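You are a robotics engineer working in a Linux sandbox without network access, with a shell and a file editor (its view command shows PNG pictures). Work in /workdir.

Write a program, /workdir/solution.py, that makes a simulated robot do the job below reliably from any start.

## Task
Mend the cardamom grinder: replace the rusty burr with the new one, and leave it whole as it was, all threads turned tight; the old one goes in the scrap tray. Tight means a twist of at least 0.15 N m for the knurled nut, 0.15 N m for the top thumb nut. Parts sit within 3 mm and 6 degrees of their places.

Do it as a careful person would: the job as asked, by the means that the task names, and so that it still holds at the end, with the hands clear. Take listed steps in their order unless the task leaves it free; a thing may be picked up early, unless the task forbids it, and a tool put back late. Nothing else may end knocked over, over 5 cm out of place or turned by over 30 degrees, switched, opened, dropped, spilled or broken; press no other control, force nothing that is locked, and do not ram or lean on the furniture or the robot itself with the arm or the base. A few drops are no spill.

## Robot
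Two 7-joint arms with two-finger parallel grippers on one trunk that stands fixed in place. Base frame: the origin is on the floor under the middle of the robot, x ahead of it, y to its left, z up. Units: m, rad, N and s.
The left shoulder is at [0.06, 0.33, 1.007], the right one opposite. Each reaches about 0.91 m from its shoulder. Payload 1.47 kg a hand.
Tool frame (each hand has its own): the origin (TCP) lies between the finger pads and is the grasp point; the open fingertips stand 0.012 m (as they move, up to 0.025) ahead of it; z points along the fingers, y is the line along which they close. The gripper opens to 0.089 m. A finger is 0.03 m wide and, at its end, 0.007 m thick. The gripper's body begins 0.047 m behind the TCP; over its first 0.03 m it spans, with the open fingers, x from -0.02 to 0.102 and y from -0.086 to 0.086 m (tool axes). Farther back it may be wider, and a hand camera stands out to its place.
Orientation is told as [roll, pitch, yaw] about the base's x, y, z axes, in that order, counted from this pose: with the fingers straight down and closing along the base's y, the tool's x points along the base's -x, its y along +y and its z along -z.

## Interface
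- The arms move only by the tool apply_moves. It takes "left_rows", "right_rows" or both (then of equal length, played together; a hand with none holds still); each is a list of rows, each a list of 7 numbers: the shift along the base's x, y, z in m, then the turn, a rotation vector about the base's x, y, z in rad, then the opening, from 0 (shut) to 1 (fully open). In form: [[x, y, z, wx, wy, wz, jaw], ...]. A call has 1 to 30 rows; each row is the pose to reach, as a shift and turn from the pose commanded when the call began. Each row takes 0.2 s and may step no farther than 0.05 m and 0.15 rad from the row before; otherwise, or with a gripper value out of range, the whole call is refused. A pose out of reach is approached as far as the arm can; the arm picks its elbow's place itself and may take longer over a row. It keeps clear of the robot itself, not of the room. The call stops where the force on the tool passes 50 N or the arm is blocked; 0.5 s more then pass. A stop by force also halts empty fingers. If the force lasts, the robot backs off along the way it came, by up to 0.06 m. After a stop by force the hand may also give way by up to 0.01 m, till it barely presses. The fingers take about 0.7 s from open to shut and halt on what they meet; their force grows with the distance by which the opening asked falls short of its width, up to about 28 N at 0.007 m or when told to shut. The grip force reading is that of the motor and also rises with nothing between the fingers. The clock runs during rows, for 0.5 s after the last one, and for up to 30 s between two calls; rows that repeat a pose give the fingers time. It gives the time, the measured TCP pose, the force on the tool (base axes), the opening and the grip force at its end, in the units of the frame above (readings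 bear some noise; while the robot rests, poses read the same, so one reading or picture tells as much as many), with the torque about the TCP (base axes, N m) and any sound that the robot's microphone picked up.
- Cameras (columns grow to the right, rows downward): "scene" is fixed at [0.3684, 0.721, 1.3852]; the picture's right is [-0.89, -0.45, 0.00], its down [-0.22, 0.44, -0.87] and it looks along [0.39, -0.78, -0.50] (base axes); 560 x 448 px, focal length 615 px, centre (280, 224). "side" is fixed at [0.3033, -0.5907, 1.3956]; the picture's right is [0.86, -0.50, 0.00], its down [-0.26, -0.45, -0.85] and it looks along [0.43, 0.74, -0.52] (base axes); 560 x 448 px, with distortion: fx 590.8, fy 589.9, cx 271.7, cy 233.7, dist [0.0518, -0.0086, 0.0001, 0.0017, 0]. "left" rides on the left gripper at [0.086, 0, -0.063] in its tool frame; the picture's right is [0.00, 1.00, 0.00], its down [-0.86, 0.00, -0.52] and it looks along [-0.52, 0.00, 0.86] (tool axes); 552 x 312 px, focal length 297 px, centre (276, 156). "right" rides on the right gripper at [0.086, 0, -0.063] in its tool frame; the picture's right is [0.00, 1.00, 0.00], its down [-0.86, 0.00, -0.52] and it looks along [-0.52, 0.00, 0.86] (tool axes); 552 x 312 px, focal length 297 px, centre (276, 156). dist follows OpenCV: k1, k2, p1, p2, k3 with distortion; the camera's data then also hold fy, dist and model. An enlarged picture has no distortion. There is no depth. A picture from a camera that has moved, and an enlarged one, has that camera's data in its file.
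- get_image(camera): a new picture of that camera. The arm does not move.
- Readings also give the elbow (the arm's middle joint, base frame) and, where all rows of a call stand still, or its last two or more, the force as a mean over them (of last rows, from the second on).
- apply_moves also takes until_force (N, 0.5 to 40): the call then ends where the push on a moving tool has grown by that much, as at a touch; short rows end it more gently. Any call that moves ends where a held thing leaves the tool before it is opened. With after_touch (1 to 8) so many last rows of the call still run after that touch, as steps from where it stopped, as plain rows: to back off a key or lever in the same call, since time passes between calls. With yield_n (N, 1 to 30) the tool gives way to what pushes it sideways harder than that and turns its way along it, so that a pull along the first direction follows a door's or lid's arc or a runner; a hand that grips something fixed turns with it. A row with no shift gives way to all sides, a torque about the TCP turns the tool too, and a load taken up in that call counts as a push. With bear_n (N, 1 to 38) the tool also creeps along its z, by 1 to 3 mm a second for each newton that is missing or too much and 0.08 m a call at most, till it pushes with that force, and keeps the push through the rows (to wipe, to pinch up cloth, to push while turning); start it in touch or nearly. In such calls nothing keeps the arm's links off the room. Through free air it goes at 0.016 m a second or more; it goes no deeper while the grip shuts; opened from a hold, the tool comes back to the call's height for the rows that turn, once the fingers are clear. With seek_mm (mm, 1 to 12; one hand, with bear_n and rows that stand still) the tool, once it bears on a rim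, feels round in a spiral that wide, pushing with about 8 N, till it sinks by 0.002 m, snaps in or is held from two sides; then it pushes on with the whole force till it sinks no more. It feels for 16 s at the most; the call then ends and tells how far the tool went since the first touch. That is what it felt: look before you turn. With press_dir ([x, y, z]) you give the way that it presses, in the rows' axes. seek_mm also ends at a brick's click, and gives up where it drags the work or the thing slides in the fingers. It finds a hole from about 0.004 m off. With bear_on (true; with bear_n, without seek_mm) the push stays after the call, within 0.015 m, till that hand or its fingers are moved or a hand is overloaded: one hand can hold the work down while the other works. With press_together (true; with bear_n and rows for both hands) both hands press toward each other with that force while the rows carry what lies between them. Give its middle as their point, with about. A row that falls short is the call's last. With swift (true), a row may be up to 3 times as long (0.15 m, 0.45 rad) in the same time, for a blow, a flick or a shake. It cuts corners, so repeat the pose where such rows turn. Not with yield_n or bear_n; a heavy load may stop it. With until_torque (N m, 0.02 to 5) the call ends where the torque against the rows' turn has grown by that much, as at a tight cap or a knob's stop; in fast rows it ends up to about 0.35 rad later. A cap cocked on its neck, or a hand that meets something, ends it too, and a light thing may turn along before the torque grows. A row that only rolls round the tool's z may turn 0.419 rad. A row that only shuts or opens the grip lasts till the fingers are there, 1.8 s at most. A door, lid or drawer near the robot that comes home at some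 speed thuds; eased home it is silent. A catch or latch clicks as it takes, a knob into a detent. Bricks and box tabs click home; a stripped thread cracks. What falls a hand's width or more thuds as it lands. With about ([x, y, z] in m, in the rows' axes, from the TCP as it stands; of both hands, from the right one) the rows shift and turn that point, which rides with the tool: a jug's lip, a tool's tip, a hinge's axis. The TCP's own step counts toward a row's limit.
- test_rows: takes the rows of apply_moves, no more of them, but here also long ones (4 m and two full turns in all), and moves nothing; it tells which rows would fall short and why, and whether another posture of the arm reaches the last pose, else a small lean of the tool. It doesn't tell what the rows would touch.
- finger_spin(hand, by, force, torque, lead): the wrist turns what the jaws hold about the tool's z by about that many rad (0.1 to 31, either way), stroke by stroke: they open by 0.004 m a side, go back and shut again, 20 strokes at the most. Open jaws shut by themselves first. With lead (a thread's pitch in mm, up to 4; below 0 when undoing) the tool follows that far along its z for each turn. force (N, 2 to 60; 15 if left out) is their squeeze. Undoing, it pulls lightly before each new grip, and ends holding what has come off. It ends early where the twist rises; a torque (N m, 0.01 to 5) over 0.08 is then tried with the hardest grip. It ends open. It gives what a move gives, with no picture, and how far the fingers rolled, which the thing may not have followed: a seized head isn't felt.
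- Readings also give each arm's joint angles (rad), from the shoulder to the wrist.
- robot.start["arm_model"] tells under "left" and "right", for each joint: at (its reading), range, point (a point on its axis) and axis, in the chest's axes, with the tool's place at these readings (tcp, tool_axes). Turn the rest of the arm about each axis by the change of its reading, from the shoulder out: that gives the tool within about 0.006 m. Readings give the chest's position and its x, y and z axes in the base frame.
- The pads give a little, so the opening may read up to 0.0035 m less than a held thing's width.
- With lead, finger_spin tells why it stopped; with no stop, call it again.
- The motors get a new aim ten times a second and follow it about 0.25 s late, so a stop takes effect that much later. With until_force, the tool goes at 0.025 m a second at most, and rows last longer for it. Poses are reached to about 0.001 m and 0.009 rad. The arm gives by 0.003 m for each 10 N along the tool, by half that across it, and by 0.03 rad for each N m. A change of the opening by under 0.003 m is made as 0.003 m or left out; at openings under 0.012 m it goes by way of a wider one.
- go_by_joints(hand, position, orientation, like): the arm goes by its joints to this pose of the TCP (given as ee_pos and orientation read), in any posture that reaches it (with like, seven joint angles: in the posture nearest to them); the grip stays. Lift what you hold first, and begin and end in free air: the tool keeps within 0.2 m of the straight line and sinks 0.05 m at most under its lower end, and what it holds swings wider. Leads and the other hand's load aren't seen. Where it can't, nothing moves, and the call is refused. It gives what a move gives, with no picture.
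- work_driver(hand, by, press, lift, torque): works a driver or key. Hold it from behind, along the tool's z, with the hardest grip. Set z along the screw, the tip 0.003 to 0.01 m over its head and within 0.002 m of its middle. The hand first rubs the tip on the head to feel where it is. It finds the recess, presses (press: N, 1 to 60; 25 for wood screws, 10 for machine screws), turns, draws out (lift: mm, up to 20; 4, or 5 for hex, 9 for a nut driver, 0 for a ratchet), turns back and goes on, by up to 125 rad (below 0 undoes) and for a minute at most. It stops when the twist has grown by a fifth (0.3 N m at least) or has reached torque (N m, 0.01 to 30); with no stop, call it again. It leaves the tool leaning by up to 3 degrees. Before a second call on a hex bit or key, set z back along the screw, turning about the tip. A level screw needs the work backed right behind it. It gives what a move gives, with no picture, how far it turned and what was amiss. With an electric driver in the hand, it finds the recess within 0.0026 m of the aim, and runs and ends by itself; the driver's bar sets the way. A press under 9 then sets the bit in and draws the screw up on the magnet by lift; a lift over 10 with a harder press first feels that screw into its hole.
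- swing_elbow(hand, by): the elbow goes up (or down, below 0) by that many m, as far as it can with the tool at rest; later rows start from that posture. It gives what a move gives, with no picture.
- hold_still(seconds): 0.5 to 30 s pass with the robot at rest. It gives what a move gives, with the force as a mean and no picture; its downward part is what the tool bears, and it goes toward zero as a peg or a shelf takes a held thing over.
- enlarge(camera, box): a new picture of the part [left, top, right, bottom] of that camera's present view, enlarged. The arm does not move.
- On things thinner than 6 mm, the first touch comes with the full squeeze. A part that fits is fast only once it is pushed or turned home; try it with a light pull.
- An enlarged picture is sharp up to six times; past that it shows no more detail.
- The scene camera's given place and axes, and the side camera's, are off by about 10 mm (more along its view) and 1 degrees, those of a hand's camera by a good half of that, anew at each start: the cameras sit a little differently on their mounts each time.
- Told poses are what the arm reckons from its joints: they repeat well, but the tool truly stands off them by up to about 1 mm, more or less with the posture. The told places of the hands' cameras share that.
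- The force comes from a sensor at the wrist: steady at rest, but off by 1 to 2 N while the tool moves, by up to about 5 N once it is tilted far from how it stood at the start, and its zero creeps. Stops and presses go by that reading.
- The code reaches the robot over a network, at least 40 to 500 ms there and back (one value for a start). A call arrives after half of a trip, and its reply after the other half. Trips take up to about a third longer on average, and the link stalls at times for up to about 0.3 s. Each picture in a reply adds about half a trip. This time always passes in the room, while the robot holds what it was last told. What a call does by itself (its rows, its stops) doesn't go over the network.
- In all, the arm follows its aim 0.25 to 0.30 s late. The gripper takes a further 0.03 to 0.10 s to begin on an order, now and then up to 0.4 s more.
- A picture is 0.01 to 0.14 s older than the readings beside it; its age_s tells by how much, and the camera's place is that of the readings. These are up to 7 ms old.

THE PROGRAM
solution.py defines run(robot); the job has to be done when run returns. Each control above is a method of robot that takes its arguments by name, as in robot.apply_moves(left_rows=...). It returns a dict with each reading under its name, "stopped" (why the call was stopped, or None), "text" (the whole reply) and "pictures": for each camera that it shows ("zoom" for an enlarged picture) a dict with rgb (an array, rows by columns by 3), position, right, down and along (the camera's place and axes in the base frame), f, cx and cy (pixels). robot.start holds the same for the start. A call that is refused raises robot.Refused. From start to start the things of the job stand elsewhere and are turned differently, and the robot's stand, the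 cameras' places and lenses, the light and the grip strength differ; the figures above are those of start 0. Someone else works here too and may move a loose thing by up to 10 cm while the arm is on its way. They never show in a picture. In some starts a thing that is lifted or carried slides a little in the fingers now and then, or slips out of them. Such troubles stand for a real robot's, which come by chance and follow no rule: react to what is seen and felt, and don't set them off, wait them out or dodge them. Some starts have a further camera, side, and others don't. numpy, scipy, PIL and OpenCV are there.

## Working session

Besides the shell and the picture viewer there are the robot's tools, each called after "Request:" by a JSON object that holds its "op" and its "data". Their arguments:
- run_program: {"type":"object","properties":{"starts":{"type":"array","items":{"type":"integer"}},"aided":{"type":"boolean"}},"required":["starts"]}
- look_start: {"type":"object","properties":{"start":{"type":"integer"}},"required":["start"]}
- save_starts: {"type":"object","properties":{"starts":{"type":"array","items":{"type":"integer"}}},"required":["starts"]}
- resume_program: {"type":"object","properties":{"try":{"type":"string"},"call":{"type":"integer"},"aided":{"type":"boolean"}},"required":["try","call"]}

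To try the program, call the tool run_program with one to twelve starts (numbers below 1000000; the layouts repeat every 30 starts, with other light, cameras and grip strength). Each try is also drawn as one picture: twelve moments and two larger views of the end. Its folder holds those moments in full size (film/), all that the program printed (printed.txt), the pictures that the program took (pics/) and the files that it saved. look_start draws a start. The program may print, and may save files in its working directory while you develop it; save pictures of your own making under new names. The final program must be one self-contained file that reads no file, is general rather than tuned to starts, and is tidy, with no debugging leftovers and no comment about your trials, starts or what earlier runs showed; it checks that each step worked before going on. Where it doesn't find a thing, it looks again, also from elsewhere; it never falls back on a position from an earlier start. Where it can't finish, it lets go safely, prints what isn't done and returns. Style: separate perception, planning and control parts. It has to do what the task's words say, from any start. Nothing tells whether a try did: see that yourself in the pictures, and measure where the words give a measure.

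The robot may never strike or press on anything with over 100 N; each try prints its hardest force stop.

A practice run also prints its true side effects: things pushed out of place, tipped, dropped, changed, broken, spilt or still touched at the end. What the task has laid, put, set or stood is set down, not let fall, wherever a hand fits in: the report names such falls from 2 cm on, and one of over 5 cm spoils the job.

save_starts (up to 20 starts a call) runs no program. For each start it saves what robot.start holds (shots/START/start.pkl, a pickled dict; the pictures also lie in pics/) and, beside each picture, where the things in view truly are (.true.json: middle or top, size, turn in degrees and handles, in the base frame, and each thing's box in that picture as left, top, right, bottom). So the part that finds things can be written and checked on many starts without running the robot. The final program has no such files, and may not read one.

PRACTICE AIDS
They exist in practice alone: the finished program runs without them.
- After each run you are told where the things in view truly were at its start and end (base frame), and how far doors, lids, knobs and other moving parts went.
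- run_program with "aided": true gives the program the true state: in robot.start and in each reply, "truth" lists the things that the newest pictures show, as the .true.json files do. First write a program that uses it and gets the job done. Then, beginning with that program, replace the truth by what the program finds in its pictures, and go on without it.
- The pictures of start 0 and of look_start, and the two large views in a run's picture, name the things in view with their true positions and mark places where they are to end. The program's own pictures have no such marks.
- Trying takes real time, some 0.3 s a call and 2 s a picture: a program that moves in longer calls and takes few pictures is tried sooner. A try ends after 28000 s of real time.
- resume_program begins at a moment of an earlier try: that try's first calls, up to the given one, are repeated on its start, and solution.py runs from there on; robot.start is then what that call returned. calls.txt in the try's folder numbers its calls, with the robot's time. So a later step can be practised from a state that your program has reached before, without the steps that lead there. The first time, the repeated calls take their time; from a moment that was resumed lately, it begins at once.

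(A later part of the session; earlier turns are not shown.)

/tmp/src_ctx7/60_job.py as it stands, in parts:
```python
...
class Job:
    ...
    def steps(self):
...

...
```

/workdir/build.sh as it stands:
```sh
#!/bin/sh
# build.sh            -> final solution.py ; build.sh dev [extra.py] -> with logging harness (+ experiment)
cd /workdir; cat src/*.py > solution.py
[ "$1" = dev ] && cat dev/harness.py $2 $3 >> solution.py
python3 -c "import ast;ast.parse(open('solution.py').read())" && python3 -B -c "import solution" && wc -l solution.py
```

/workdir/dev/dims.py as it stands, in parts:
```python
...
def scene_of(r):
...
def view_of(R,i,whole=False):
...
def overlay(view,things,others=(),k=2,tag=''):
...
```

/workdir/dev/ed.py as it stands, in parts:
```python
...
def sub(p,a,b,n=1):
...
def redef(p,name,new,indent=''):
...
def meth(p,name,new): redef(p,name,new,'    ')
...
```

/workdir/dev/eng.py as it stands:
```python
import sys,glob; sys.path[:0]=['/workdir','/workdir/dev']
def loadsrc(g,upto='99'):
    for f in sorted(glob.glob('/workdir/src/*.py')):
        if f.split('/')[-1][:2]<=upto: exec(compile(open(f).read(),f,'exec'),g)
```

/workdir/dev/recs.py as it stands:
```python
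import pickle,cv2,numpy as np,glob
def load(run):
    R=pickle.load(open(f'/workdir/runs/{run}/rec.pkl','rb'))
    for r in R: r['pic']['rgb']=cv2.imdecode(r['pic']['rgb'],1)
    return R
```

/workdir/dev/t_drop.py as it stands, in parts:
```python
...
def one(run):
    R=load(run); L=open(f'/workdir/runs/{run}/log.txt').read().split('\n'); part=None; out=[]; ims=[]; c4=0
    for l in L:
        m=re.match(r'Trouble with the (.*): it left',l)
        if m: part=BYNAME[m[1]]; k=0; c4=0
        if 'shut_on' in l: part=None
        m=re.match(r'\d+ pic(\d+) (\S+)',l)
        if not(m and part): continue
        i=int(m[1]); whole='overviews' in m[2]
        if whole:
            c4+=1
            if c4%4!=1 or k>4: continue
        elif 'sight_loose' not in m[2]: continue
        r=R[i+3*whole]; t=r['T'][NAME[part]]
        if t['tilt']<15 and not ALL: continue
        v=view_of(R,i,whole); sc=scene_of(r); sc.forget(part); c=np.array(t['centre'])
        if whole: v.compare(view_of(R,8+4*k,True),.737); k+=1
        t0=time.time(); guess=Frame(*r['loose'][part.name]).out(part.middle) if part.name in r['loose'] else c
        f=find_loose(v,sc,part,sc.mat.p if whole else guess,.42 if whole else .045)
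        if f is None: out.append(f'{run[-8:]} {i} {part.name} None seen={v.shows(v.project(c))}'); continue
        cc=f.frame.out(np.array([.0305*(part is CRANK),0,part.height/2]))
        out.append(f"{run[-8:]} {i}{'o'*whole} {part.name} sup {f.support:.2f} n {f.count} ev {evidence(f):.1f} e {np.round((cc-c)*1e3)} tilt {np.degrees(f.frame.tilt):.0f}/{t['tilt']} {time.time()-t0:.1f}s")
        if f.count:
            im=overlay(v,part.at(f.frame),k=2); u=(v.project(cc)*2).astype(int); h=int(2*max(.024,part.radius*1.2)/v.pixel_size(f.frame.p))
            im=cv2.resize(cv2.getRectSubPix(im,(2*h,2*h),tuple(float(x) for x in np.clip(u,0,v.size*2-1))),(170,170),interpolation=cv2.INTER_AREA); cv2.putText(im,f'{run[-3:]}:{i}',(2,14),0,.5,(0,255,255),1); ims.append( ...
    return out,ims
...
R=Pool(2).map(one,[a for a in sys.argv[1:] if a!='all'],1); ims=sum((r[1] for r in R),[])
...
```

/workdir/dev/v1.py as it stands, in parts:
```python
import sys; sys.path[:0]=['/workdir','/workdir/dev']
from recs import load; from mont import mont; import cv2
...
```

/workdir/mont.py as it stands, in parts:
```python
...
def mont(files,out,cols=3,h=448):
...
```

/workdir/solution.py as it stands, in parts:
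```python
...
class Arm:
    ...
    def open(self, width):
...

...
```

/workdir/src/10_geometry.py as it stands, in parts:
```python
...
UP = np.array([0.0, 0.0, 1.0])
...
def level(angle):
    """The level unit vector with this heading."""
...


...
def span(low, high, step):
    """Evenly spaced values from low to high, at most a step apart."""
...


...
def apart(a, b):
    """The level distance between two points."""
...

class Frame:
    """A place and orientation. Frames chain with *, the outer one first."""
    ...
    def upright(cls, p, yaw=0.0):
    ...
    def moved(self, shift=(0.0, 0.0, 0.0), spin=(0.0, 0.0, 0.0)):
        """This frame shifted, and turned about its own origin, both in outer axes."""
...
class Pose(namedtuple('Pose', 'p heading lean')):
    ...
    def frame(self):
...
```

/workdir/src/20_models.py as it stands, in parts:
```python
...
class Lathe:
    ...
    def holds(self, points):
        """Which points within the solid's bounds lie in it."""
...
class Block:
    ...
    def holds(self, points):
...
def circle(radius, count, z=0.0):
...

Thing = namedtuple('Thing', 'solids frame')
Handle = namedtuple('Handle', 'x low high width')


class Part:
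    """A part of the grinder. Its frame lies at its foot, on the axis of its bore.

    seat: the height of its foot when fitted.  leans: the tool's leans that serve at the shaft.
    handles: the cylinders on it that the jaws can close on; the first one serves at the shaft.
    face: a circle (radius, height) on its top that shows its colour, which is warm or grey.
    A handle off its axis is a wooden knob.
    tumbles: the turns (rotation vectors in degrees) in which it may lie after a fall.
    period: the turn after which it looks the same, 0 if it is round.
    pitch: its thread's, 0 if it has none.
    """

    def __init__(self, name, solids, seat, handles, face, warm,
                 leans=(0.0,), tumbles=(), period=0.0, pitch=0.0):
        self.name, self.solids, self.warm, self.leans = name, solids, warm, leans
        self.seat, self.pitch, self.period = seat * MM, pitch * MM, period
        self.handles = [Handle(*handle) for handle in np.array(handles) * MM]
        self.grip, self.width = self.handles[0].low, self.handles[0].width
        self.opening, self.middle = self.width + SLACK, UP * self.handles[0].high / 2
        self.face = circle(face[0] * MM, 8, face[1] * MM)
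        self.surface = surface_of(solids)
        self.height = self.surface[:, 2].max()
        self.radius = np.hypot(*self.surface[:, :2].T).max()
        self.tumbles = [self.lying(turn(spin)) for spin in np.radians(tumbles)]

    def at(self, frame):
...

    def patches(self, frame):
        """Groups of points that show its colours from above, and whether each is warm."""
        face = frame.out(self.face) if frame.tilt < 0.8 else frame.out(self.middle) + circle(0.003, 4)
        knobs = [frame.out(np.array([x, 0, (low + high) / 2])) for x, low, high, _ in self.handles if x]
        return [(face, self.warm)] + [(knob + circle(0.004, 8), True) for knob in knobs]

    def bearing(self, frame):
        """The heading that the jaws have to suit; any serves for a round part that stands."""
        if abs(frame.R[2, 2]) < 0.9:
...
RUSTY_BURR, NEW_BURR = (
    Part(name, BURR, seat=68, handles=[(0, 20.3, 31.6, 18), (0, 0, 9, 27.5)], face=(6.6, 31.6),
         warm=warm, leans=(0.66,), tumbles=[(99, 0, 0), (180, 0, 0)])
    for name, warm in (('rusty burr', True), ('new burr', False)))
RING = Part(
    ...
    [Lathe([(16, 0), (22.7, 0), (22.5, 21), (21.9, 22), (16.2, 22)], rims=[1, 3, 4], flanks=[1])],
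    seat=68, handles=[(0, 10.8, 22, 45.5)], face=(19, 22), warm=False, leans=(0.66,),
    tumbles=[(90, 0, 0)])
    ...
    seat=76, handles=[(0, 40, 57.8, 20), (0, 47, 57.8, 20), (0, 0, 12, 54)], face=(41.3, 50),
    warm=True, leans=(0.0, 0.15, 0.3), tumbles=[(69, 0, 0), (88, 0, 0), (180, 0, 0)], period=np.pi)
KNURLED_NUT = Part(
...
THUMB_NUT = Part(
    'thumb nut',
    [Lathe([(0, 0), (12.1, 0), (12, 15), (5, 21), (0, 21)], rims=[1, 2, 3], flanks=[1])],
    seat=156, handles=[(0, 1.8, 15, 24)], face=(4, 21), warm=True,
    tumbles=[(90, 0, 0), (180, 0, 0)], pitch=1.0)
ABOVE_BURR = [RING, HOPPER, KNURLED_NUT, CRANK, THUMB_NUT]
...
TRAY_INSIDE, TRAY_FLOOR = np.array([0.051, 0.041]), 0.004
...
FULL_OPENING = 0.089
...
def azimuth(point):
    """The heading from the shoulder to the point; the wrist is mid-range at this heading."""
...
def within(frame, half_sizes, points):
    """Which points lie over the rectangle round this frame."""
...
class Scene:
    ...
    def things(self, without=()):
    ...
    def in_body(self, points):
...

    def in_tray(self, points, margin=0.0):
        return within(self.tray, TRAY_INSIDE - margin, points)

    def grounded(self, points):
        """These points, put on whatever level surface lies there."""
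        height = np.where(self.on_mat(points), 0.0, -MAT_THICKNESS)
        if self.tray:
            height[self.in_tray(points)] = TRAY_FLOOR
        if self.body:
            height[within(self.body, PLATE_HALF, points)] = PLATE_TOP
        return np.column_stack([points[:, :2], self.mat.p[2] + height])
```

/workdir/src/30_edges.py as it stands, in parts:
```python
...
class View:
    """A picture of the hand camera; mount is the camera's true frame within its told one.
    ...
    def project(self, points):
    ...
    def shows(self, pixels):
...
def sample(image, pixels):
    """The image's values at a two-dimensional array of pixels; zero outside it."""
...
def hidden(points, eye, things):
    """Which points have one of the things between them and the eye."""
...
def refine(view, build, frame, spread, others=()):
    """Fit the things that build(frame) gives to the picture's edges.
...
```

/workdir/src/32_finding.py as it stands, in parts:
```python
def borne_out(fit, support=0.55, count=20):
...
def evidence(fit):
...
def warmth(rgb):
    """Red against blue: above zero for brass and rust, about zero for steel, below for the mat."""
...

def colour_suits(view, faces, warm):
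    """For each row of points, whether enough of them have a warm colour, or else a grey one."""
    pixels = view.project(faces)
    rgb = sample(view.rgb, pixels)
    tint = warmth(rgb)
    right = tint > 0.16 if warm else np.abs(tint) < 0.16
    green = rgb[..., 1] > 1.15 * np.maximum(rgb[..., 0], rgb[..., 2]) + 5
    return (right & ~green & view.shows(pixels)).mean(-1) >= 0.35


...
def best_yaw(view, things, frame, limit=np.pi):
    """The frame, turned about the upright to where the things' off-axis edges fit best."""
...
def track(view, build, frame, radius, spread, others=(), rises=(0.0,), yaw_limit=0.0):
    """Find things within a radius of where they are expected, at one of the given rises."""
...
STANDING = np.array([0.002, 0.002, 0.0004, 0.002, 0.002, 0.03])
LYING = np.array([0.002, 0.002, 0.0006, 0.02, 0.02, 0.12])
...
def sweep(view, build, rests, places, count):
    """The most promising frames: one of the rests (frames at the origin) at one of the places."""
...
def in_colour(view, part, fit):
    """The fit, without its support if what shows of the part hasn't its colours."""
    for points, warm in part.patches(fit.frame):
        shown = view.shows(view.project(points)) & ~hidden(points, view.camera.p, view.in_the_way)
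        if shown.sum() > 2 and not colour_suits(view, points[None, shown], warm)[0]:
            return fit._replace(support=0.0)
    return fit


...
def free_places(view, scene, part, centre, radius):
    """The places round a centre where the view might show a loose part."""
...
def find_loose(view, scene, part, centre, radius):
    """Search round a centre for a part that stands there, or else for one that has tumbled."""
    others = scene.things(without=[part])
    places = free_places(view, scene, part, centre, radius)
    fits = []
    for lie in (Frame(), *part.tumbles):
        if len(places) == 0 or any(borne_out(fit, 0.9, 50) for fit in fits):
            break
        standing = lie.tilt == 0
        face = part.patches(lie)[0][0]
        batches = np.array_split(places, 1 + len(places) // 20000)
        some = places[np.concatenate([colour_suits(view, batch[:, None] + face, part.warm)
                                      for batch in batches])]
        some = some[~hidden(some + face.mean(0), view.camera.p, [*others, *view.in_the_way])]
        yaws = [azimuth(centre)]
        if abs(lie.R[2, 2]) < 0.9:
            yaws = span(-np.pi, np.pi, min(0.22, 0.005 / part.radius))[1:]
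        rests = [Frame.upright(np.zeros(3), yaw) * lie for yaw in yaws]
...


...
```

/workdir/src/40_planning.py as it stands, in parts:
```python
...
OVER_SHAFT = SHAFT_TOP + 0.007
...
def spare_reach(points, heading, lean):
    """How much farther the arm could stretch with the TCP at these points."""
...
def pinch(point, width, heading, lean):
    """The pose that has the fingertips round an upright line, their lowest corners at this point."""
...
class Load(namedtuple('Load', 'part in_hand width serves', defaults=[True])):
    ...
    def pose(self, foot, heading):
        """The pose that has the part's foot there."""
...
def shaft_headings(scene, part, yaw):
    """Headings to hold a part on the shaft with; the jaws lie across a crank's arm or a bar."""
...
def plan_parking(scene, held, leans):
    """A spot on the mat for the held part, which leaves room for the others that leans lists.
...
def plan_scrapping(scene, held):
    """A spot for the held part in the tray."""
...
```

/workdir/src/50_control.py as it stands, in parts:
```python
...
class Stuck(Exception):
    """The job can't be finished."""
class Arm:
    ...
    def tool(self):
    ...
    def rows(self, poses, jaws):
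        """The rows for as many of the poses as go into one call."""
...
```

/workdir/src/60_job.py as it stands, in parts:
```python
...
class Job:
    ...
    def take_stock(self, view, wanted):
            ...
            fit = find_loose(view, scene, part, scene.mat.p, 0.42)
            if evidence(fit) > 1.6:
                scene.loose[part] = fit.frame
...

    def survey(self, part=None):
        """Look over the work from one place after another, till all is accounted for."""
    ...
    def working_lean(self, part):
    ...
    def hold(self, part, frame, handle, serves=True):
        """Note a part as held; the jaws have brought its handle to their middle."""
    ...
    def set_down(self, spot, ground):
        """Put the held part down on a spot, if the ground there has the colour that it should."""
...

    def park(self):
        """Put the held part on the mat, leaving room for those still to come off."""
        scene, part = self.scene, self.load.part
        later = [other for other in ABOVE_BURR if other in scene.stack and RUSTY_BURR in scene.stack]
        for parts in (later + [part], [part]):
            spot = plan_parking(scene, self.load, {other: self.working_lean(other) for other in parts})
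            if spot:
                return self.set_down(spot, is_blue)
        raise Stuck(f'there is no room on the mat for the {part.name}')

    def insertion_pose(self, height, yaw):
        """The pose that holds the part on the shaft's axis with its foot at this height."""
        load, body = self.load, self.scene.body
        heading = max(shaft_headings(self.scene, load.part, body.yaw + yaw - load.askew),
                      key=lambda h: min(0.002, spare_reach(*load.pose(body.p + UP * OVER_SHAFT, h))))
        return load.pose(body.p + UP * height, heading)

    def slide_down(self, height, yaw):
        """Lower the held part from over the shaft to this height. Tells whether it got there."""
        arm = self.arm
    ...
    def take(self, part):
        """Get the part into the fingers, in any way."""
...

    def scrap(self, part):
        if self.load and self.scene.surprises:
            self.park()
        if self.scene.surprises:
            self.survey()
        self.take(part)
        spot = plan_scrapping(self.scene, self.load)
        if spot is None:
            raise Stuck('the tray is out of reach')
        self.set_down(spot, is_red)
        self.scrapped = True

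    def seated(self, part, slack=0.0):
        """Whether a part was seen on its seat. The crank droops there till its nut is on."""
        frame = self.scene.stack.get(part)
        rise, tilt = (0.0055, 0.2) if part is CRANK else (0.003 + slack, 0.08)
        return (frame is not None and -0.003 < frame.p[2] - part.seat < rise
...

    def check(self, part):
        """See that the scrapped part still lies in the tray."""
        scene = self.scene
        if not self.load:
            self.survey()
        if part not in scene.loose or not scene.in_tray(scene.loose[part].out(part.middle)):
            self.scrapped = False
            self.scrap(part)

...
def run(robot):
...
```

```bash
cd /workdir; cat > /tmp/e1.py <<'EOF'
import sys; sys.path.insert(0,'/workdir/dev')
from ed import *
sub(M,"""Thing = namedtuple('Thing', 'solids frame')
Handle = namedtuple('Handle', 'x low high width')
""","""Thing = namedtuple('Thing', 'solids frame')
Handle = namedtuple('Handle', 'x low high width')
STEEL, WOOD, BRASS = (-0.16, 0.16), (0.04, 1.0), (0.16, 1.0)  # ranges of red against blue
RUST = BRASS
""")
sub(M,"face: a circle (radius, height) on its top that shows its colour, which is warm or grey.\n    A handle off its axis is a wooden knob.","A handle off its axis is a wooden knob.\n    face: a circle (radius, height) on its top that shows its tint.")
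sub(M,"handles, face, warm,\n","handles, face, tint,\n")
sub(M,"self.name, self.solids, self.warm, self.leans = name, solids, warm, leans","self.name, self.solids, self.tint, self.leans = name, solids, tint, leans")
meth(M,'patches','''
    def patches(self, frame):
        """Groups of points that show its colours from above, each with its tint."""
        stands = frame.tilt < 0.8
        face = frame.out(self.face) if stands else frame.out(self.middle) + circle(0.003, 4)
        knobs = [np.array([x, 0, (low + high) / 2]) for x, low, high, _ in self.handles if x]
        return [(face, self.tint)] + [(frame.out(knob) + circle(0.004, 8), WOOD) for knob in knobs]
''')
sub(M,"warm=warm, leans","tint=tint, leans")
sub(M,"for name, warm in (('rusty burr', True), ('new burr', False)))","for name, tint in (('rusty burr', RUST), ('new burr', STEEL)))")
sub(M,"warm=False","tint=STEEL",0); sub(M,"warm=True","tint=BRASS",0)
redef(F,'colour_suits','''
def colour_suits(view, faces, tint):
    """For each row of points, whether enough of them have this tint."""
    pixels = view.project(faces)
    rgb = sample(view.rgb, pixels)
    right = (warmth(rgb) > tint[0]) & (warmth(rgb) < tint[1])
    green = rgb[..., 1] > 1.15 * np.maximum(rgb[..., 0], rgb[..., 2]) + 5
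    return (right & ~green & view.shows(pixels)).mean(-1) >= 0.35
''')
sub(F,"for points, warm in part.patches","for points, tint in part.patches")
sub(F,"points[None, shown], warm)","points[None, shown], tint)")
sub(F,"part.warm)","part.tint)")
EOF
python3 /tmp/e1.py; ./build.sh; cat > dev/t_knob.py <<'EOF'
"warmth of each patch of each loose part in the recorded close-ups"
from dims import *
import glob,os
from multiprocessing import Pool
def one(run):
    try: R=load(run)
    except Exception: return []
    out=[]
    for i,r in enumerate(R):
        if not r['tag'].endswith('sight_loose') or 'pick_up' not in r['tag']: continue
        sc=scene_of(r); v=view_of(R,i)
        if not sc.loose: continue
        part=min(sc.loose,key=lambda p: np.linalg.norm(v.project(sc.loose[p].out(p.middle))-v.size/2)+200*apart(sc.loose[p].p,v.tool.p)/.05)
        f=track(v,part.at,sc.loose[part],.008,LYING,sc.things([part]),yaw_limit=.3*(sc.loose[part].tilt<.3))
        if f.support<.6: continue
        row=[]
        for k,(pts,tint) in enumerate(part.patches(f.frame)):
            sh=v.shows(v.project(pts))&~hidden(pts,v.camera.p,v.in_the_way)
            if sh.sum()>2:
                w=warmth(sample(v.rgb,v.project(pts[None,sh])))[0]
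                out.append((part.name+'-knob'*k,run[-3:],i,float(np.percentile(w,35)),float(np.percentile(w,65)),bool(colour_suits(v,pts[None,sh],tint)[0])))
    return out
runs=[os.path.basename(p) for p in sorted(glob.glob('/workdir/runs/0[23][0567]_*')) if os.path.basename(p)>'025']
A=sum(Pool(2).map(one,runs,1),[])
for n in sorted({a[0] for a in A}):
    B=[a for a in A if a[0]==n]
    print(n,len(B),'p35',np.percentile([b[3] for b in B],[0,10,50,90,100]),'p65',np.percentile([b[4] for b in B],[0,10,50,90,100]),'bad',[(b[1],b[2]) for b in B if not b[5]])
EOF
cd dev; time python3 t_knob.py
```

```text
2146 solution.py
crank 21 p35 [-0.04 -0.03 -0.01 -0.   -0.  ] p65 [-0.04 -0.03 -0.01 -0.    0.  ] bad []
crank-knob 4 p35 [0.1  0.11 0.13 0.14 0.14] p65 [0.12 0.12 0.14 0.15 0.16] bad []
grinding ring 24 p35 [-0.08 -0.07 -0.07 -0.06 -0.06] p65 [-0.07 -0.07 -0.06 -0.05 -0.04] bad []
hopper 22 p35 [0.31 0.37 0.46 0.48 0.5 ] p65 [0.42 0.44 0.47 0.49 0.53] bad []
knurled nut 24 p35 [-0.07 -0.06 -0.05 -0.04 -0.01] p65 [-0.07 -0.05 -0.05 -0.04 -0.01] bad []
new burr 26 p35 [-0.08 -0.05 -0.04 -0.02 -0.01] p65 [-0.05 -0.04 -0.03 -0.01 -0.01] bad []
rusty burr 1 p35 [0.32 0.32 0.32 0.32 0.32] p65 [0.35 0.35 0.35 0.35 0.35] bad []
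thumb nut 24 p35 [0.18 0.44 0.48 0.5  0.52] p65 [0.2  0.45 0.49 0.51 0.52] bad []
real	0m10.590s
user	0m17.452s
sys	0m1.604s
```

```bash
cd /workdir/dev; sed -i "s/ or 'pick_up' not in r\['tag'\]//" t_knob.py; cat >> t_knob.py <<'EOF'
B=sorted([a for a in A if a[0]=='thumb nut'],key=lambda a:a[3])[:6]; print(B); ims=[]
for b in B:
    run=[r for r in runs if r.endswith(b[1]) or r.endswith('t'+b[1].lstrip('t'))][-1]; R=load(run); v=view_of(R,b[2]); sc=scene_of(R[b[2]]); ims.append(overlay(v,THUMB_NUT.at(sc.loose[THUMB_NUT]),k=1,tag=f'{b[3]:.2f}'))
mont(ims,'/tmp/a.png',3,250)
EOF
time python3 t_knob.py
```

```text
crank 45 p35 [-0.04 -0.03 -0.01 -0.    0.  ] p65 [-0.04 -0.03 -0.01 -0.    0.01] bad []
crank-knob 12 p35 [0.1  0.12 0.14 0.14 0.16] p65 [0.12 0.13 0.15 0.16 0.17] bad []
grinding ring 46 p35 [-0.08 -0.07 -0.07 -0.06 -0.06] p65 [-0.07 -0.07 -0.06 -0.05 -0.04] bad []
hopper 45 p35 [0.31 0.42 0.46 0.47 0.5 ] p65 [0.42 0.44 0.48 0.49 0.53] bad []
knurled nut 49 p35 [-0.07 -0.06 -0.05 -0.04 -0.01] p65 [-0.07 -0.05 -0.05 -0.03  0.  ] bad []
new burr 27 p35 [-0.08 -0.05 -0.04 -0.02 -0.01] p65 [-0.05 -0.04 -0.03 -0.01 -0.  ] bad []
rusty burr 22 p35 [0.32 0.33 0.35 0.36 0.39] p65 [0.35 0.35 0.36 0.38 0.39] bad []
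thumb nut 48 p35 [0.18 0.45 0.48 0.5  0.52] p65 [0.2  0.46 0.49 0.51 0.53] bad []
[('thumb nut', '124', 34, 0.18371893465518951, 0.19778968393802643, True), ('thumb nut', '105', 64, 0.4295387268066406, 0.4367898106575012, True), ('thumb nut', 'rt5', 56, 0.4312320351600647, 0.4370126724243164, True), ('thumb nut', '105', 30, 0.43718963861465454, 0.44994232058525085, True), ('thumb nut', 'rt5', 10, 0.43943309783935547, 0.4436819851398468, True), ('thumb nut', '102', 30, 0.45343276858329773, 0.46374809741973877, True)]
real	0m18.639s
user	0m31.723s
sys	0m1.677s
```

View /tmp/a.png

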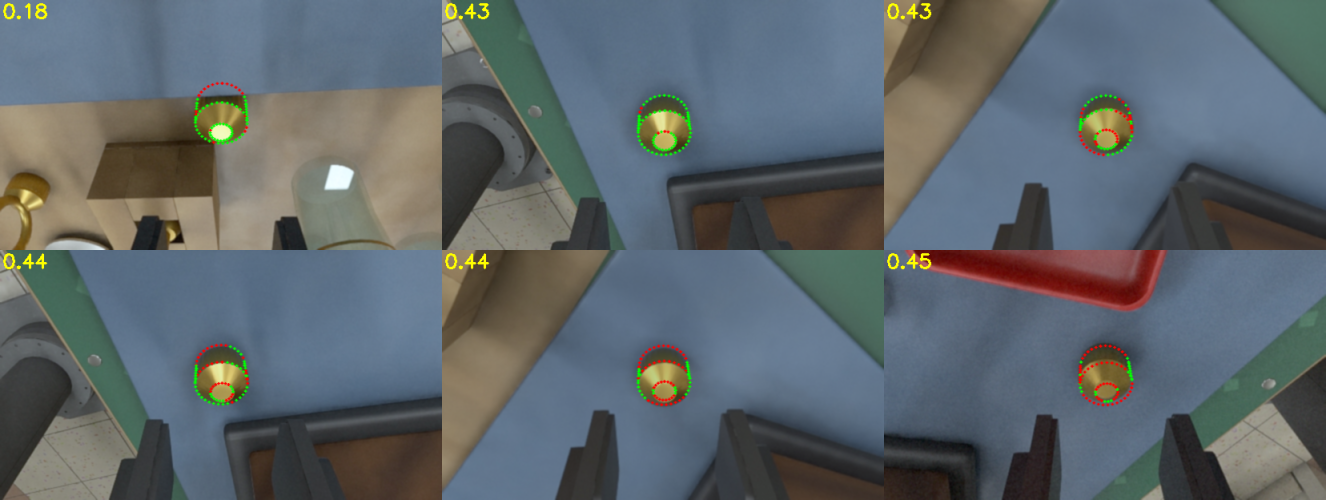

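```bash
cd /workdir; cat > /tmp/e1.py <<'EOF'
import sys; sys.path.insert(0,'/workdir/dev')
from ed import *
sub(M,"face=(4, 21)","face=(8.5, 18)")
sub(M,'''    def grounded(self, points):''','''    def tray_holds(self, part):
        return part in self.loose and bool(self.in_tray(self.loose[part].out(part.middle)))

    def grounded(self, points):''')
sub(M,'''    def in_tray(self, points, margin=0.0):
        return within(self.tray, TRAY_INSIDE - margin, points)''','''    def in_tray(self, points):
        return within(self.tray, TRAY_INSIDE, points)''')
meth(J,'scrap','''
    def scrap(self, part):
        """Put a part in the tray, unless it is seen to lie there."""
        scene = self.scene
        if self.load and scene.surprises:
            self.park()
        if scene.surprises:
            self.survey()
        if not scene.tray_holds(part):
            self.take(part)
            spot = plan_scrapping(scene, self.load)
            if spot is None:
                raise Stuck('the tray is out of reach')
            self.set_down(spot, is_red)
        self.scrapped = True
''')
meth(J,'check','''
    def check(self, part):
        """See that the scrapped part still lies in the tray."""
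        if not self.load:
            self.survey()
        self.scrapped = self.scene.tray_holds(part)
        self.scrap(part)
''')
sub(J,"            if evidence(fit) > 1.6:","            if borne_out(fit, 0.6, 25) and evidence(fit) > 1.6:")
EOF
python3 /tmp/e1.py; ./build.sh; cd dev; python3 t_knob.py | grep thumb | head -1; time python3 t_drop.py 030_start114 030_start121 025_start31 030_start115 030_start116 030_start117 030_start118 030_start119 030_start120 030_start122 030_start123 030_start124 030_start125 2>&1 | cut -c1-120
```

```text
2150 solution.py
thumb nut 48 p35 [0.27 0.31 0.36 0.43 0.51] p65 [0.44 0.46 0.48 0.51 0.55] bad []
multiprocessing.pool.RemoteTraceback: 
"""
Traceback (most recent call last):
  File "/workdir/dev/t_drop.py", line 7, in one
    R=load(run); L=open(f'/workdir/runs/{run}/log.txt').read().split('\n'); part=None; out=[]; ims=[]; c4=0
  File "/workdir/dev/recs.py", line 3, in load
    R=pickle.load(open(f'/workdir/runs/{run}/rec.pkl','rb'))
                  ~~~~^^^^^^^^^^^^^^^^^^^^^^^^^^^^^^^^^^^^^
FileNotFoundError: [Errno 2] No such file or directory: '/workdir/runs/030_start115/rec.pkl'
"""

The above exception was the direct cause of the following exception:

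Traceback (most recent call last):
  File "/workdir/dev/t_drop.py", line 33, in <module>
    R=Pool(2).map(one,[a for a in sys.argv[1:] if a!='all'],1); ims=sum((r[1] for r in R),[])
FileNotFoundError: [Errno 2] No such file or directory: '/workdir/runs/030_start115/rec.pkl'
real	2m25.605s
user	4m11.315s
sys	0m1.689s
```

```bash
cd /workdir/dev; time python3 t_drop.py 030_start114 030_start121 025_start31 2>&1 | cut -c1-120
```

```text
start114 33o crank sup 0.68 n 120 ev 1.9 e [ 3.  2. -1.] tilt 90/90 11.8s
start114 48o hopper sup 0.86 n 112 ev 3.8 e [ 1.  2. -1.] tilt 71/69 7.2s
start114 52o hopper sup 0.44 n 57 ev -0.5 e [ 50. -76.  74.] tilt 88/69 7.1s
start114 56o hopper sup 0.57 n 42 ev 0.5 e [20. 31. -0.] tilt 69/69 7.2s
start114 60o hopper sup 0.68 n 141 ev 2.1 e [ 2.  1. -1.] tilt 70/69 8.8s
start114 64o hopper sup 0.36 n 55 ev -1.0 e [-10.  13.  -8.] tilt 0/69 7.0s
start121 30o thumb nut sup 0.67 n 12 ev 0.6 e [-32. -14. -35.] tilt 90/88 0.8s
start121 34o thumb nut sup 0.35 n 17 ev -0.6 e [  1.  -8. -36.] tilt 0/88 0.7s
start121 38o thumb nut sup 0.57 n 30 ev 0.4 e [  4. -12. -36.] tilt 0/88 0.8s
start121 42o thumb nut sup 0.93 n 14 ev 1.6 e [ -5.  -8. -36.] tilt 180/88 1.8s
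start121 48o crank sup 0.60 n 135 ev 1.2 e [ 1.  1. -0.] tilt 89/90 4.1s
start121 52o crank sup 0.57 n 138 ev 0.8 e [ 5. -7. -1.] tilt 92/90 4.1s
start121 56 crank sup 0.60 n 48 ev 0.7 e [-12. -33.  -1.] tilt 90/90 6.0s
start121 57o crank sup 0.57 n 135 ev 0.8 e [ 1.  1. -0.] tilt 89/90 77.7s
real	1m39.957s
user	2m30.422s
sys	0m1.772s
```

```bash
cd /workdir/dev; python3 t_one.py 2>&1 | grep -v '^{' | cut -c1-60
```

```text
030_start121 48 0.6296296296296297 135 89.3084034089442 [arr
030_start114 33 0.8403361344537815 119 89.59781323172146 [ar
030_start121 56 0.7777777777777778 135 87.6566371050732 [arr
025_start31 59 0.7435897435897436 117 89.47338372524565 [arr
025_start31 60 0.9102564102564102 156 90.34975240432011 [arr
025_start31 39 0.8717948717948718 117 89.55170023122197 [arr
```

View /tmp/a.png

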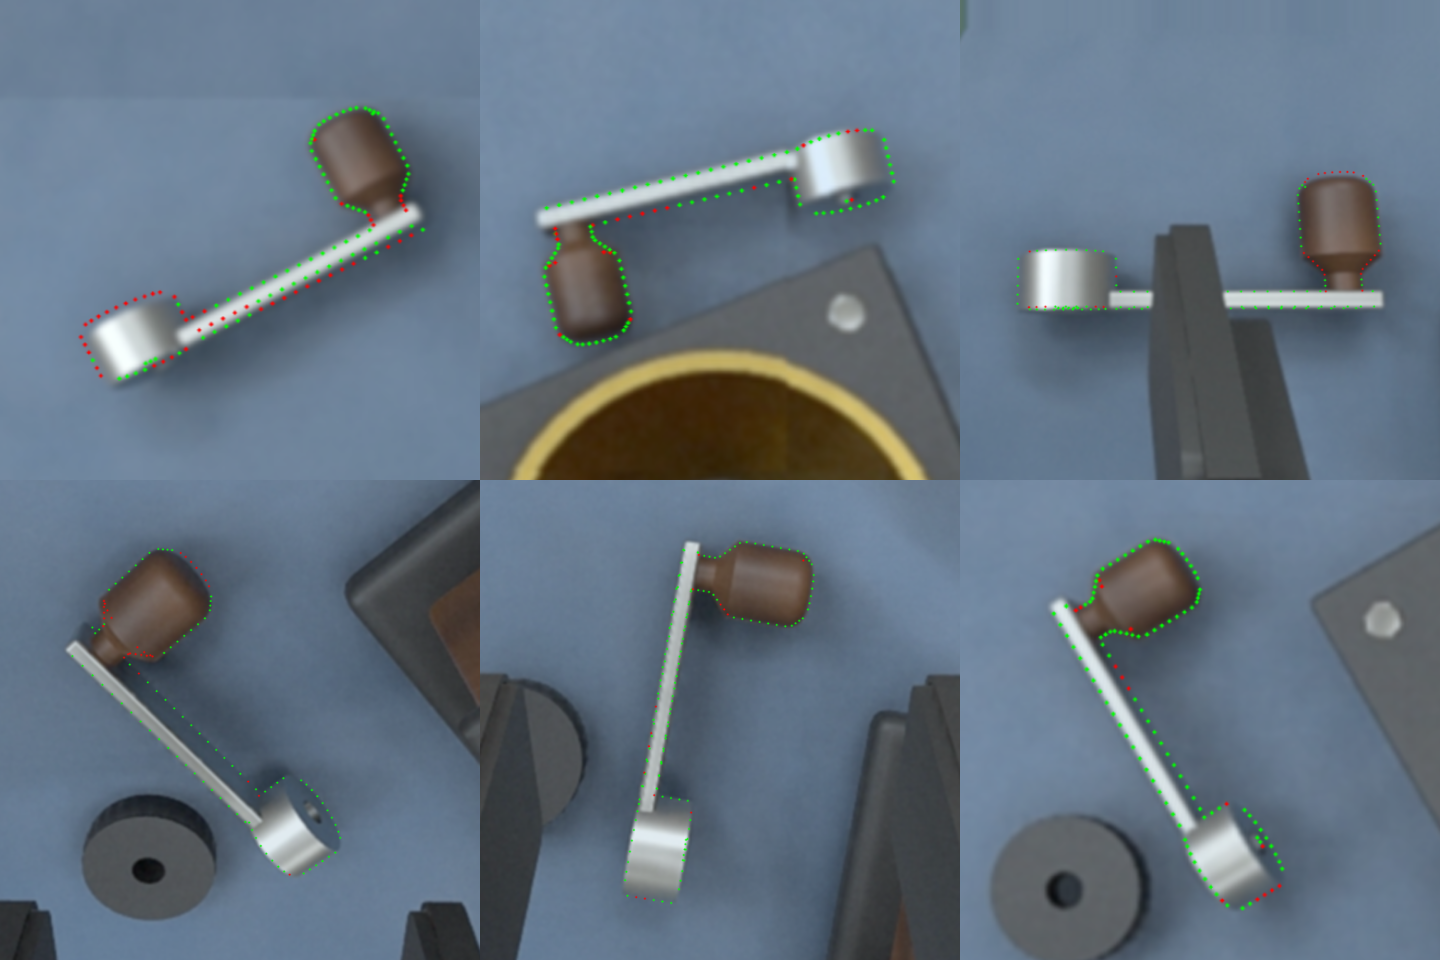

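```bash
cd /workdir; cat > /tmp/e1.py <<'EOF'
import sys; sys.path.insert(0,'/workdir/dev')
from ed import *
redef(F,'find_loose','''
def rough_fits(view, part, lie, places, others):
    """Frames in which a part that lies thus at one of the places may show in the view."""
    face = part.patches(lie)[0][0]
    suit = [colour_suits(view, batch[:, None] + face, part.tint)
            for batch in np.array_split(places, 1 + len(places) // 20000)]
    places = places[np.concatenate(suit)]
    places = places[~hidden(places + face.mean(0), view.camera.p, [*others, *view.in_the_way])]
    yaws = [azimuth(view.camera.p)]
    if abs(lie.R[2, 2]) < 0.9:
        yaws = span(-np.pi, np.pi, min(0.22, 0.005 / part.radius))[1:]
    rests = [Frame.upright(np.zeros(3), yaw) * lie for yaw in yaws]
    return [frame if lie.tilt else best_yaw(view, part.at(frame), frame)
            for frame in sweep(view, part.at, rests, places, 8)]


def find_loose(view, scene, part, centre, radius):
    """Search round a centre for a part that stands there, or else for one that has tumbled."""
    others = scene.things(without=[part])
    places = free_places(view, scene, part, centre, radius)

    def refined(frames):
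        fits = [refine(view, part.at, frame, LYING if frame.tilt > 0.3 else STANDING, others)
                for frame in frames]
        return [in_colour(view, part, fit) for fit in fits
                if not scene.in_body(fit.frame.out(part.surface)).any()]

    fits = []
    for lie in (Frame(), *part.tumbles):
        if len(places) and not any(borne_out(fit, 0.9, 50) for fit in fits):
            fits += refined(rough_fits(view, part, lie, places, others))
    for fit in sorted(fits, key=evidence)[-2:]:
        if fit.frame.tilt > 0.3:
            fits += refined(fit.frame.moved(shift, UP * angle)
                            for shift in circle(0.0015, 4) for angle in (-0.04, 0.04))
    return max(fits, key=evidence, default=None)
''')
sub(F,"    yaws = [azimuth(view.camera.p)]\n","    yaws = [azimuth(places.mean(0))] if len(places) else []\n")
EOF
python3 /tmp/e1.py; ./build.sh; cd dev; time python3 t_drop.py 030_start114 030_start121 025_start31 2>&1 | cut -c1-120
```

```text
2160 solution.py
start114 33o crank sup 0.69 n 120 ev 2.1 e [ 3.  2. -1.] tilt 91/90 11.3s
start114 48o hopper sup 0.86 n 127 ev 4.0 e [ 1.  3. -2.] tilt 72/69 7.4s
start114 52o hopper sup 0.46 n 57 ev -0.3 e [ 50. -75.  74.] tilt 88/69 6.5s
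start114 56o hopper sup 0.61 n 41 ev 0.7 e [19. 30. -0.] tilt 69/69 7.0s
start114 60o hopper sup 0.70 n 140 ev 2.4 e [ 2.  1. -1.] tilt 70/69 8.5s
start114 64o hopper sup 0.38 n 55 ev -0.9 e [-11.  13.  -8.] tilt 0/69 6.1s
start121 30o thumb nut sup 0.75 n 12 ev 0.9 e [-32. -15. -35.] tilt 90/88 1.1s
start121 34o thumb nut sup 0.56 n 9 ev 0.2 e [ -0.   2. -36.] tilt 0/88 0.8s
start121 38o thumb nut sup 0.75 n 12 ev 0.9 e [  4. -14. -36.] tilt 180/88 1.1s
start121 42o thumb nut sup 0.93 n 14 ev 1.6 e [ -5.  -8. -36.] tilt 180/88 0.9s
start121 48o crank sup 0.64 n 137 ev 1.7 e [ 1.  1. -0.] tilt 89/90 4.2s
start121 52o crank sup 0.63 n 137 ev 1.5 e [ 3. -4. -2.] tilt 93/90 4.3s
start121 56 crank sup 0.60 n 58 ev 0.8 e [-49.   0.  -1.] tilt 91/90 5.6s
start121 57o crank sup 0.61 n 135 ev 1.2 e [ 1.  1. -0.] tilt 89/90 72.2s
real	1m33.968s
user	2m23.532s
sys	0m1.701s
```

```bash
cd /workdir; sed -i 's/evidence(fit) > 1.6:/evidence(fit) > 1.5:/' src/60_job.py; ./build.sh; awk 'length>100{print FILENAME":"FNR": "$0}' src/*.py; python3 - <<'EOF'
import ast,re,collections
s=open('/workdir/solution.py').read(); t=ast.parse(s)
names=collections.Counter(re.findall(r'[A-Za-z_]\w*',s))
for n in ast.walk(t):
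    if isinstance(n,(ast.FunctionDef,ast.ClassDef)) and names[n.name]<2: print('unused def',n.name)
    if isinstance(n,ast.FunctionDef):
        used={x.id for x in ast.walk(n) if isinstance(x,ast.Name) and isinstance(x.ctx,ast.Load)}
        for a in n.args.args:
            if a.arg not in used and a.arg not in('self','cls'): print('unused arg',n.name,a.arg)
        for x in ast.walk(n):
            if isinstance(x,ast.Name) and isinstance(x.ctx,ast.Store) and x.id not in used and x.id!='_': print('unused var',n.name,x.id)
    if isinstance(n,ast.Name) and isinstance(n.ctx,ast.Store) and names[n.id]<2: print('unused name',n.id)
    if isinstance(n,ast.Attribute) and isinstance(n.ctx,ast.Store) and names[n.attr]<2: print('unused attr',n.attr)
EOF
```

```text
2160 solution.py
src/30_edges.py:138:     peak = (here >= before) & (here > after) & (here > 2 * view.grain) & (here > 1.8 * along[:, 1:-1])
src/30_edges.py:142:     offsets = steps[best + 1] + 0.25 * (after - before) / np.maximum(2 * here - before - after, 1e-6)
src/32_finding.py:289:         return View({**tiles[0][0], 'rgb': rgb}, self.mount, 1.0 if self.gains is None else self.gains)
src/40_planning.py:44:     """The pose that has the fingertips round an upright line, their lowest corners at this point."""
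src/40_planning.py:183:         heights = np.minimum(np.maximum.accumulate(heights), np.maximum.accumulate(heights[::-1])[::-1])
src/40_planning.py:246:                 yield pinch(tips + offset * level(heading), handle.width, heading, any_lean), handle, offset
src/40_planning.py:300:     """Of these places the cheapest where the part has room, and the hand too in each of its holds."""
src/40_planning.py:319:             if all(np.linalg.norm(outline - cloud, axis=2).min(initial=1) > margin for cloud in low):
src/50_control.py:126:             rows.append(np.array([*(pose.p - self.aim.p), *spin, min(1, jaw / FULL_OPENING)]).tolist())
src/50_control.py:230:             angle, step = (min(angle, left), self.ROLL_STEP) if left > 0.3 else (min(angle, 3), 0.12)
src/60_job.py:359:         later = [other for other in ABOVE_BURR if other in scene.stack and RUSTY_BURR in scene.stack]
src/60_job.py:361:             spot = plan_parking(scene, self.load, {other: self.working_lean(other) for other in parts})
src/60_job.py:370:                       key=lambda h: min(0.002, spare_reach(*load.pose(body.p + UP * OVER_SHAFT, h))))
src/60_job.py:424:         """Turn the part under a loose nut: the fingers straddle the nut and push the part's spoke."""
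src/60_job.py:575:         """Carry out a step, trying again after each mishap. Tells whether the part is still there."""
unused def __mul__
unused arg edges eye
```

```bash
cd /workdir; cat > /tmp/e1.py <<'EOF'
import sys; sys.path.insert(0,'/workdir/dev')
from ed import *
sub(E,"    peak = (here >= before) & (here > after) & (here > 2 * view.grain) & (here > 1.8 * along[:, 1:-1])\n",
"    distinct = (here > 2 * view.grain) & (here > 1.8 * along[:, 1:-1])\n    peak = distinct & (here >= before) & (here > after)\n")
sub(E,"    offsets = steps[best + 1] + 0.25 * (after - before) / np.maximum(2 * here - before - after, 1e-6)\n",
"    sharpness = np.maximum(2 * here - before - after, 1e-6)\n    offsets = steps[best + 1] + 0.25 * (after - before) / sharpness\n")
sub(F,"        return View({**tiles[0][0], 'rgb': rgb}, self.mount, 1.0 if self.gains is None else self.gains)",
"        gains = 1.0 if self.gains is None else self.gains\n        return View({**tiles[0][0], 'rgb': rgb}, self.mount, gains)")
sub(P,'"""The pose that has the fingertips round an upright line, their lowest corners at this point."""','"""The pose with the fingertips round an upright line, their lowest corners at this point."""')
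sub(P,"        heights = np.minimum(np.maximum.accumulate(heights), np.maximum.accumulate(heights[::-1])[::-1])\n",
"        heights = np.minimum(np.maximum.accumulate(heights),\n                             np.maximum.accumulate(heights[::-1])[::-1])\n")
sub(P,"                yield pinch(tips + offset * level(heading), handle.width, heading, any_lean), handle, offset",
"                pose = pinch(tips + offset * level(heading), handle.width, heading, any_lean)\n                yield pose, handle, offset")
sub(P,'"""Of these places the cheapest where the part has room, and the hand too in each of its holds."""','"""The cheapest of these places that has room for the part, and for the hand in each hold."""')
sub(P,"            if all(np.linalg.norm(outline - cloud, axis=2).min(initial=1) > margin for cloud in low):\n",
"            if all(np.all(np.linalg.norm(outline - cloud, axis=2) > margin) for cloud in low):\n")
sub(C,"            rows.append(np.array([*(pose.p - self.aim.p), *spin, min(1, jaw / FULL_OPENING)]).tolist())",
"            row = [*(pose.p - self.aim.p), *spin, min(1, jaw / FULL_OPENING)]\n            rows.append([float(value) for value in row])")
sub(C,"            angle, step = (min(angle, left), self.ROLL_STEP) if left > 0.3 else (min(angle, 3), 0.12)\n",
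"            if left > 0.3:\n                angle, step = min(angle, left), self.ROLL_STEP\n            else:\n                angle, step = min(angle, 3.0), 0.12\n")
meth(J,'park','''
    def park(self):
        """Put the held part on the mat, leaving room for those still to come off."""
        scene, part = self.scene, self.load.part
        stripping = RUSTY_BURR in scene.stack
        later = [other for other in ABOVE_BURR if stripping and other in scene.stack]
        for parts in (later + [part], [part]):
            leans = {other: self.working_lean(other) for other in parts}
            spot = plan_parking(scene, self.load, leans)
            if spot:
                return self.set_down(spot, is_blue)
        raise Stuck(f'there is no room on the mat for the {part.name}')
''')
meth(J,'insertion_pose','''
    def insertion_pose(self, height, yaw):
        """The pose that holds the part on the shaft's axis with its foot at this height."""
        load, body = self.load, self.scene.body
        over = body.p + UP * OVER_SHAFT
        heading = max(shaft_headings(self.scene, load.part, body.yaw + yaw - load.askew),
                      key=lambda heading: min(0.002, spare_reach(*load.pose(over, heading))))
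        return load.pose(body.p + UP * height, heading)
''')
sub(J,'"""Turn the part under a loose nut: the fingers straddle the nut and push the part\'s spoke."""','"""Turn the part under a loose nut: the fingers straddle the nut and push a spoke."""')
sub(J,'"""Carry out a step, trying again after each mishap. Tells whether the part is still there."""','"""Carry out a step, trying again after each mishap. Tells whether it came to its end."""')
EOF
python3 /tmp/e1.py; ./build.sh dev; awk 'length>100{print FILENAME":"FNR": "$0}' src/*.py
```

```text
2271 solution.py
```

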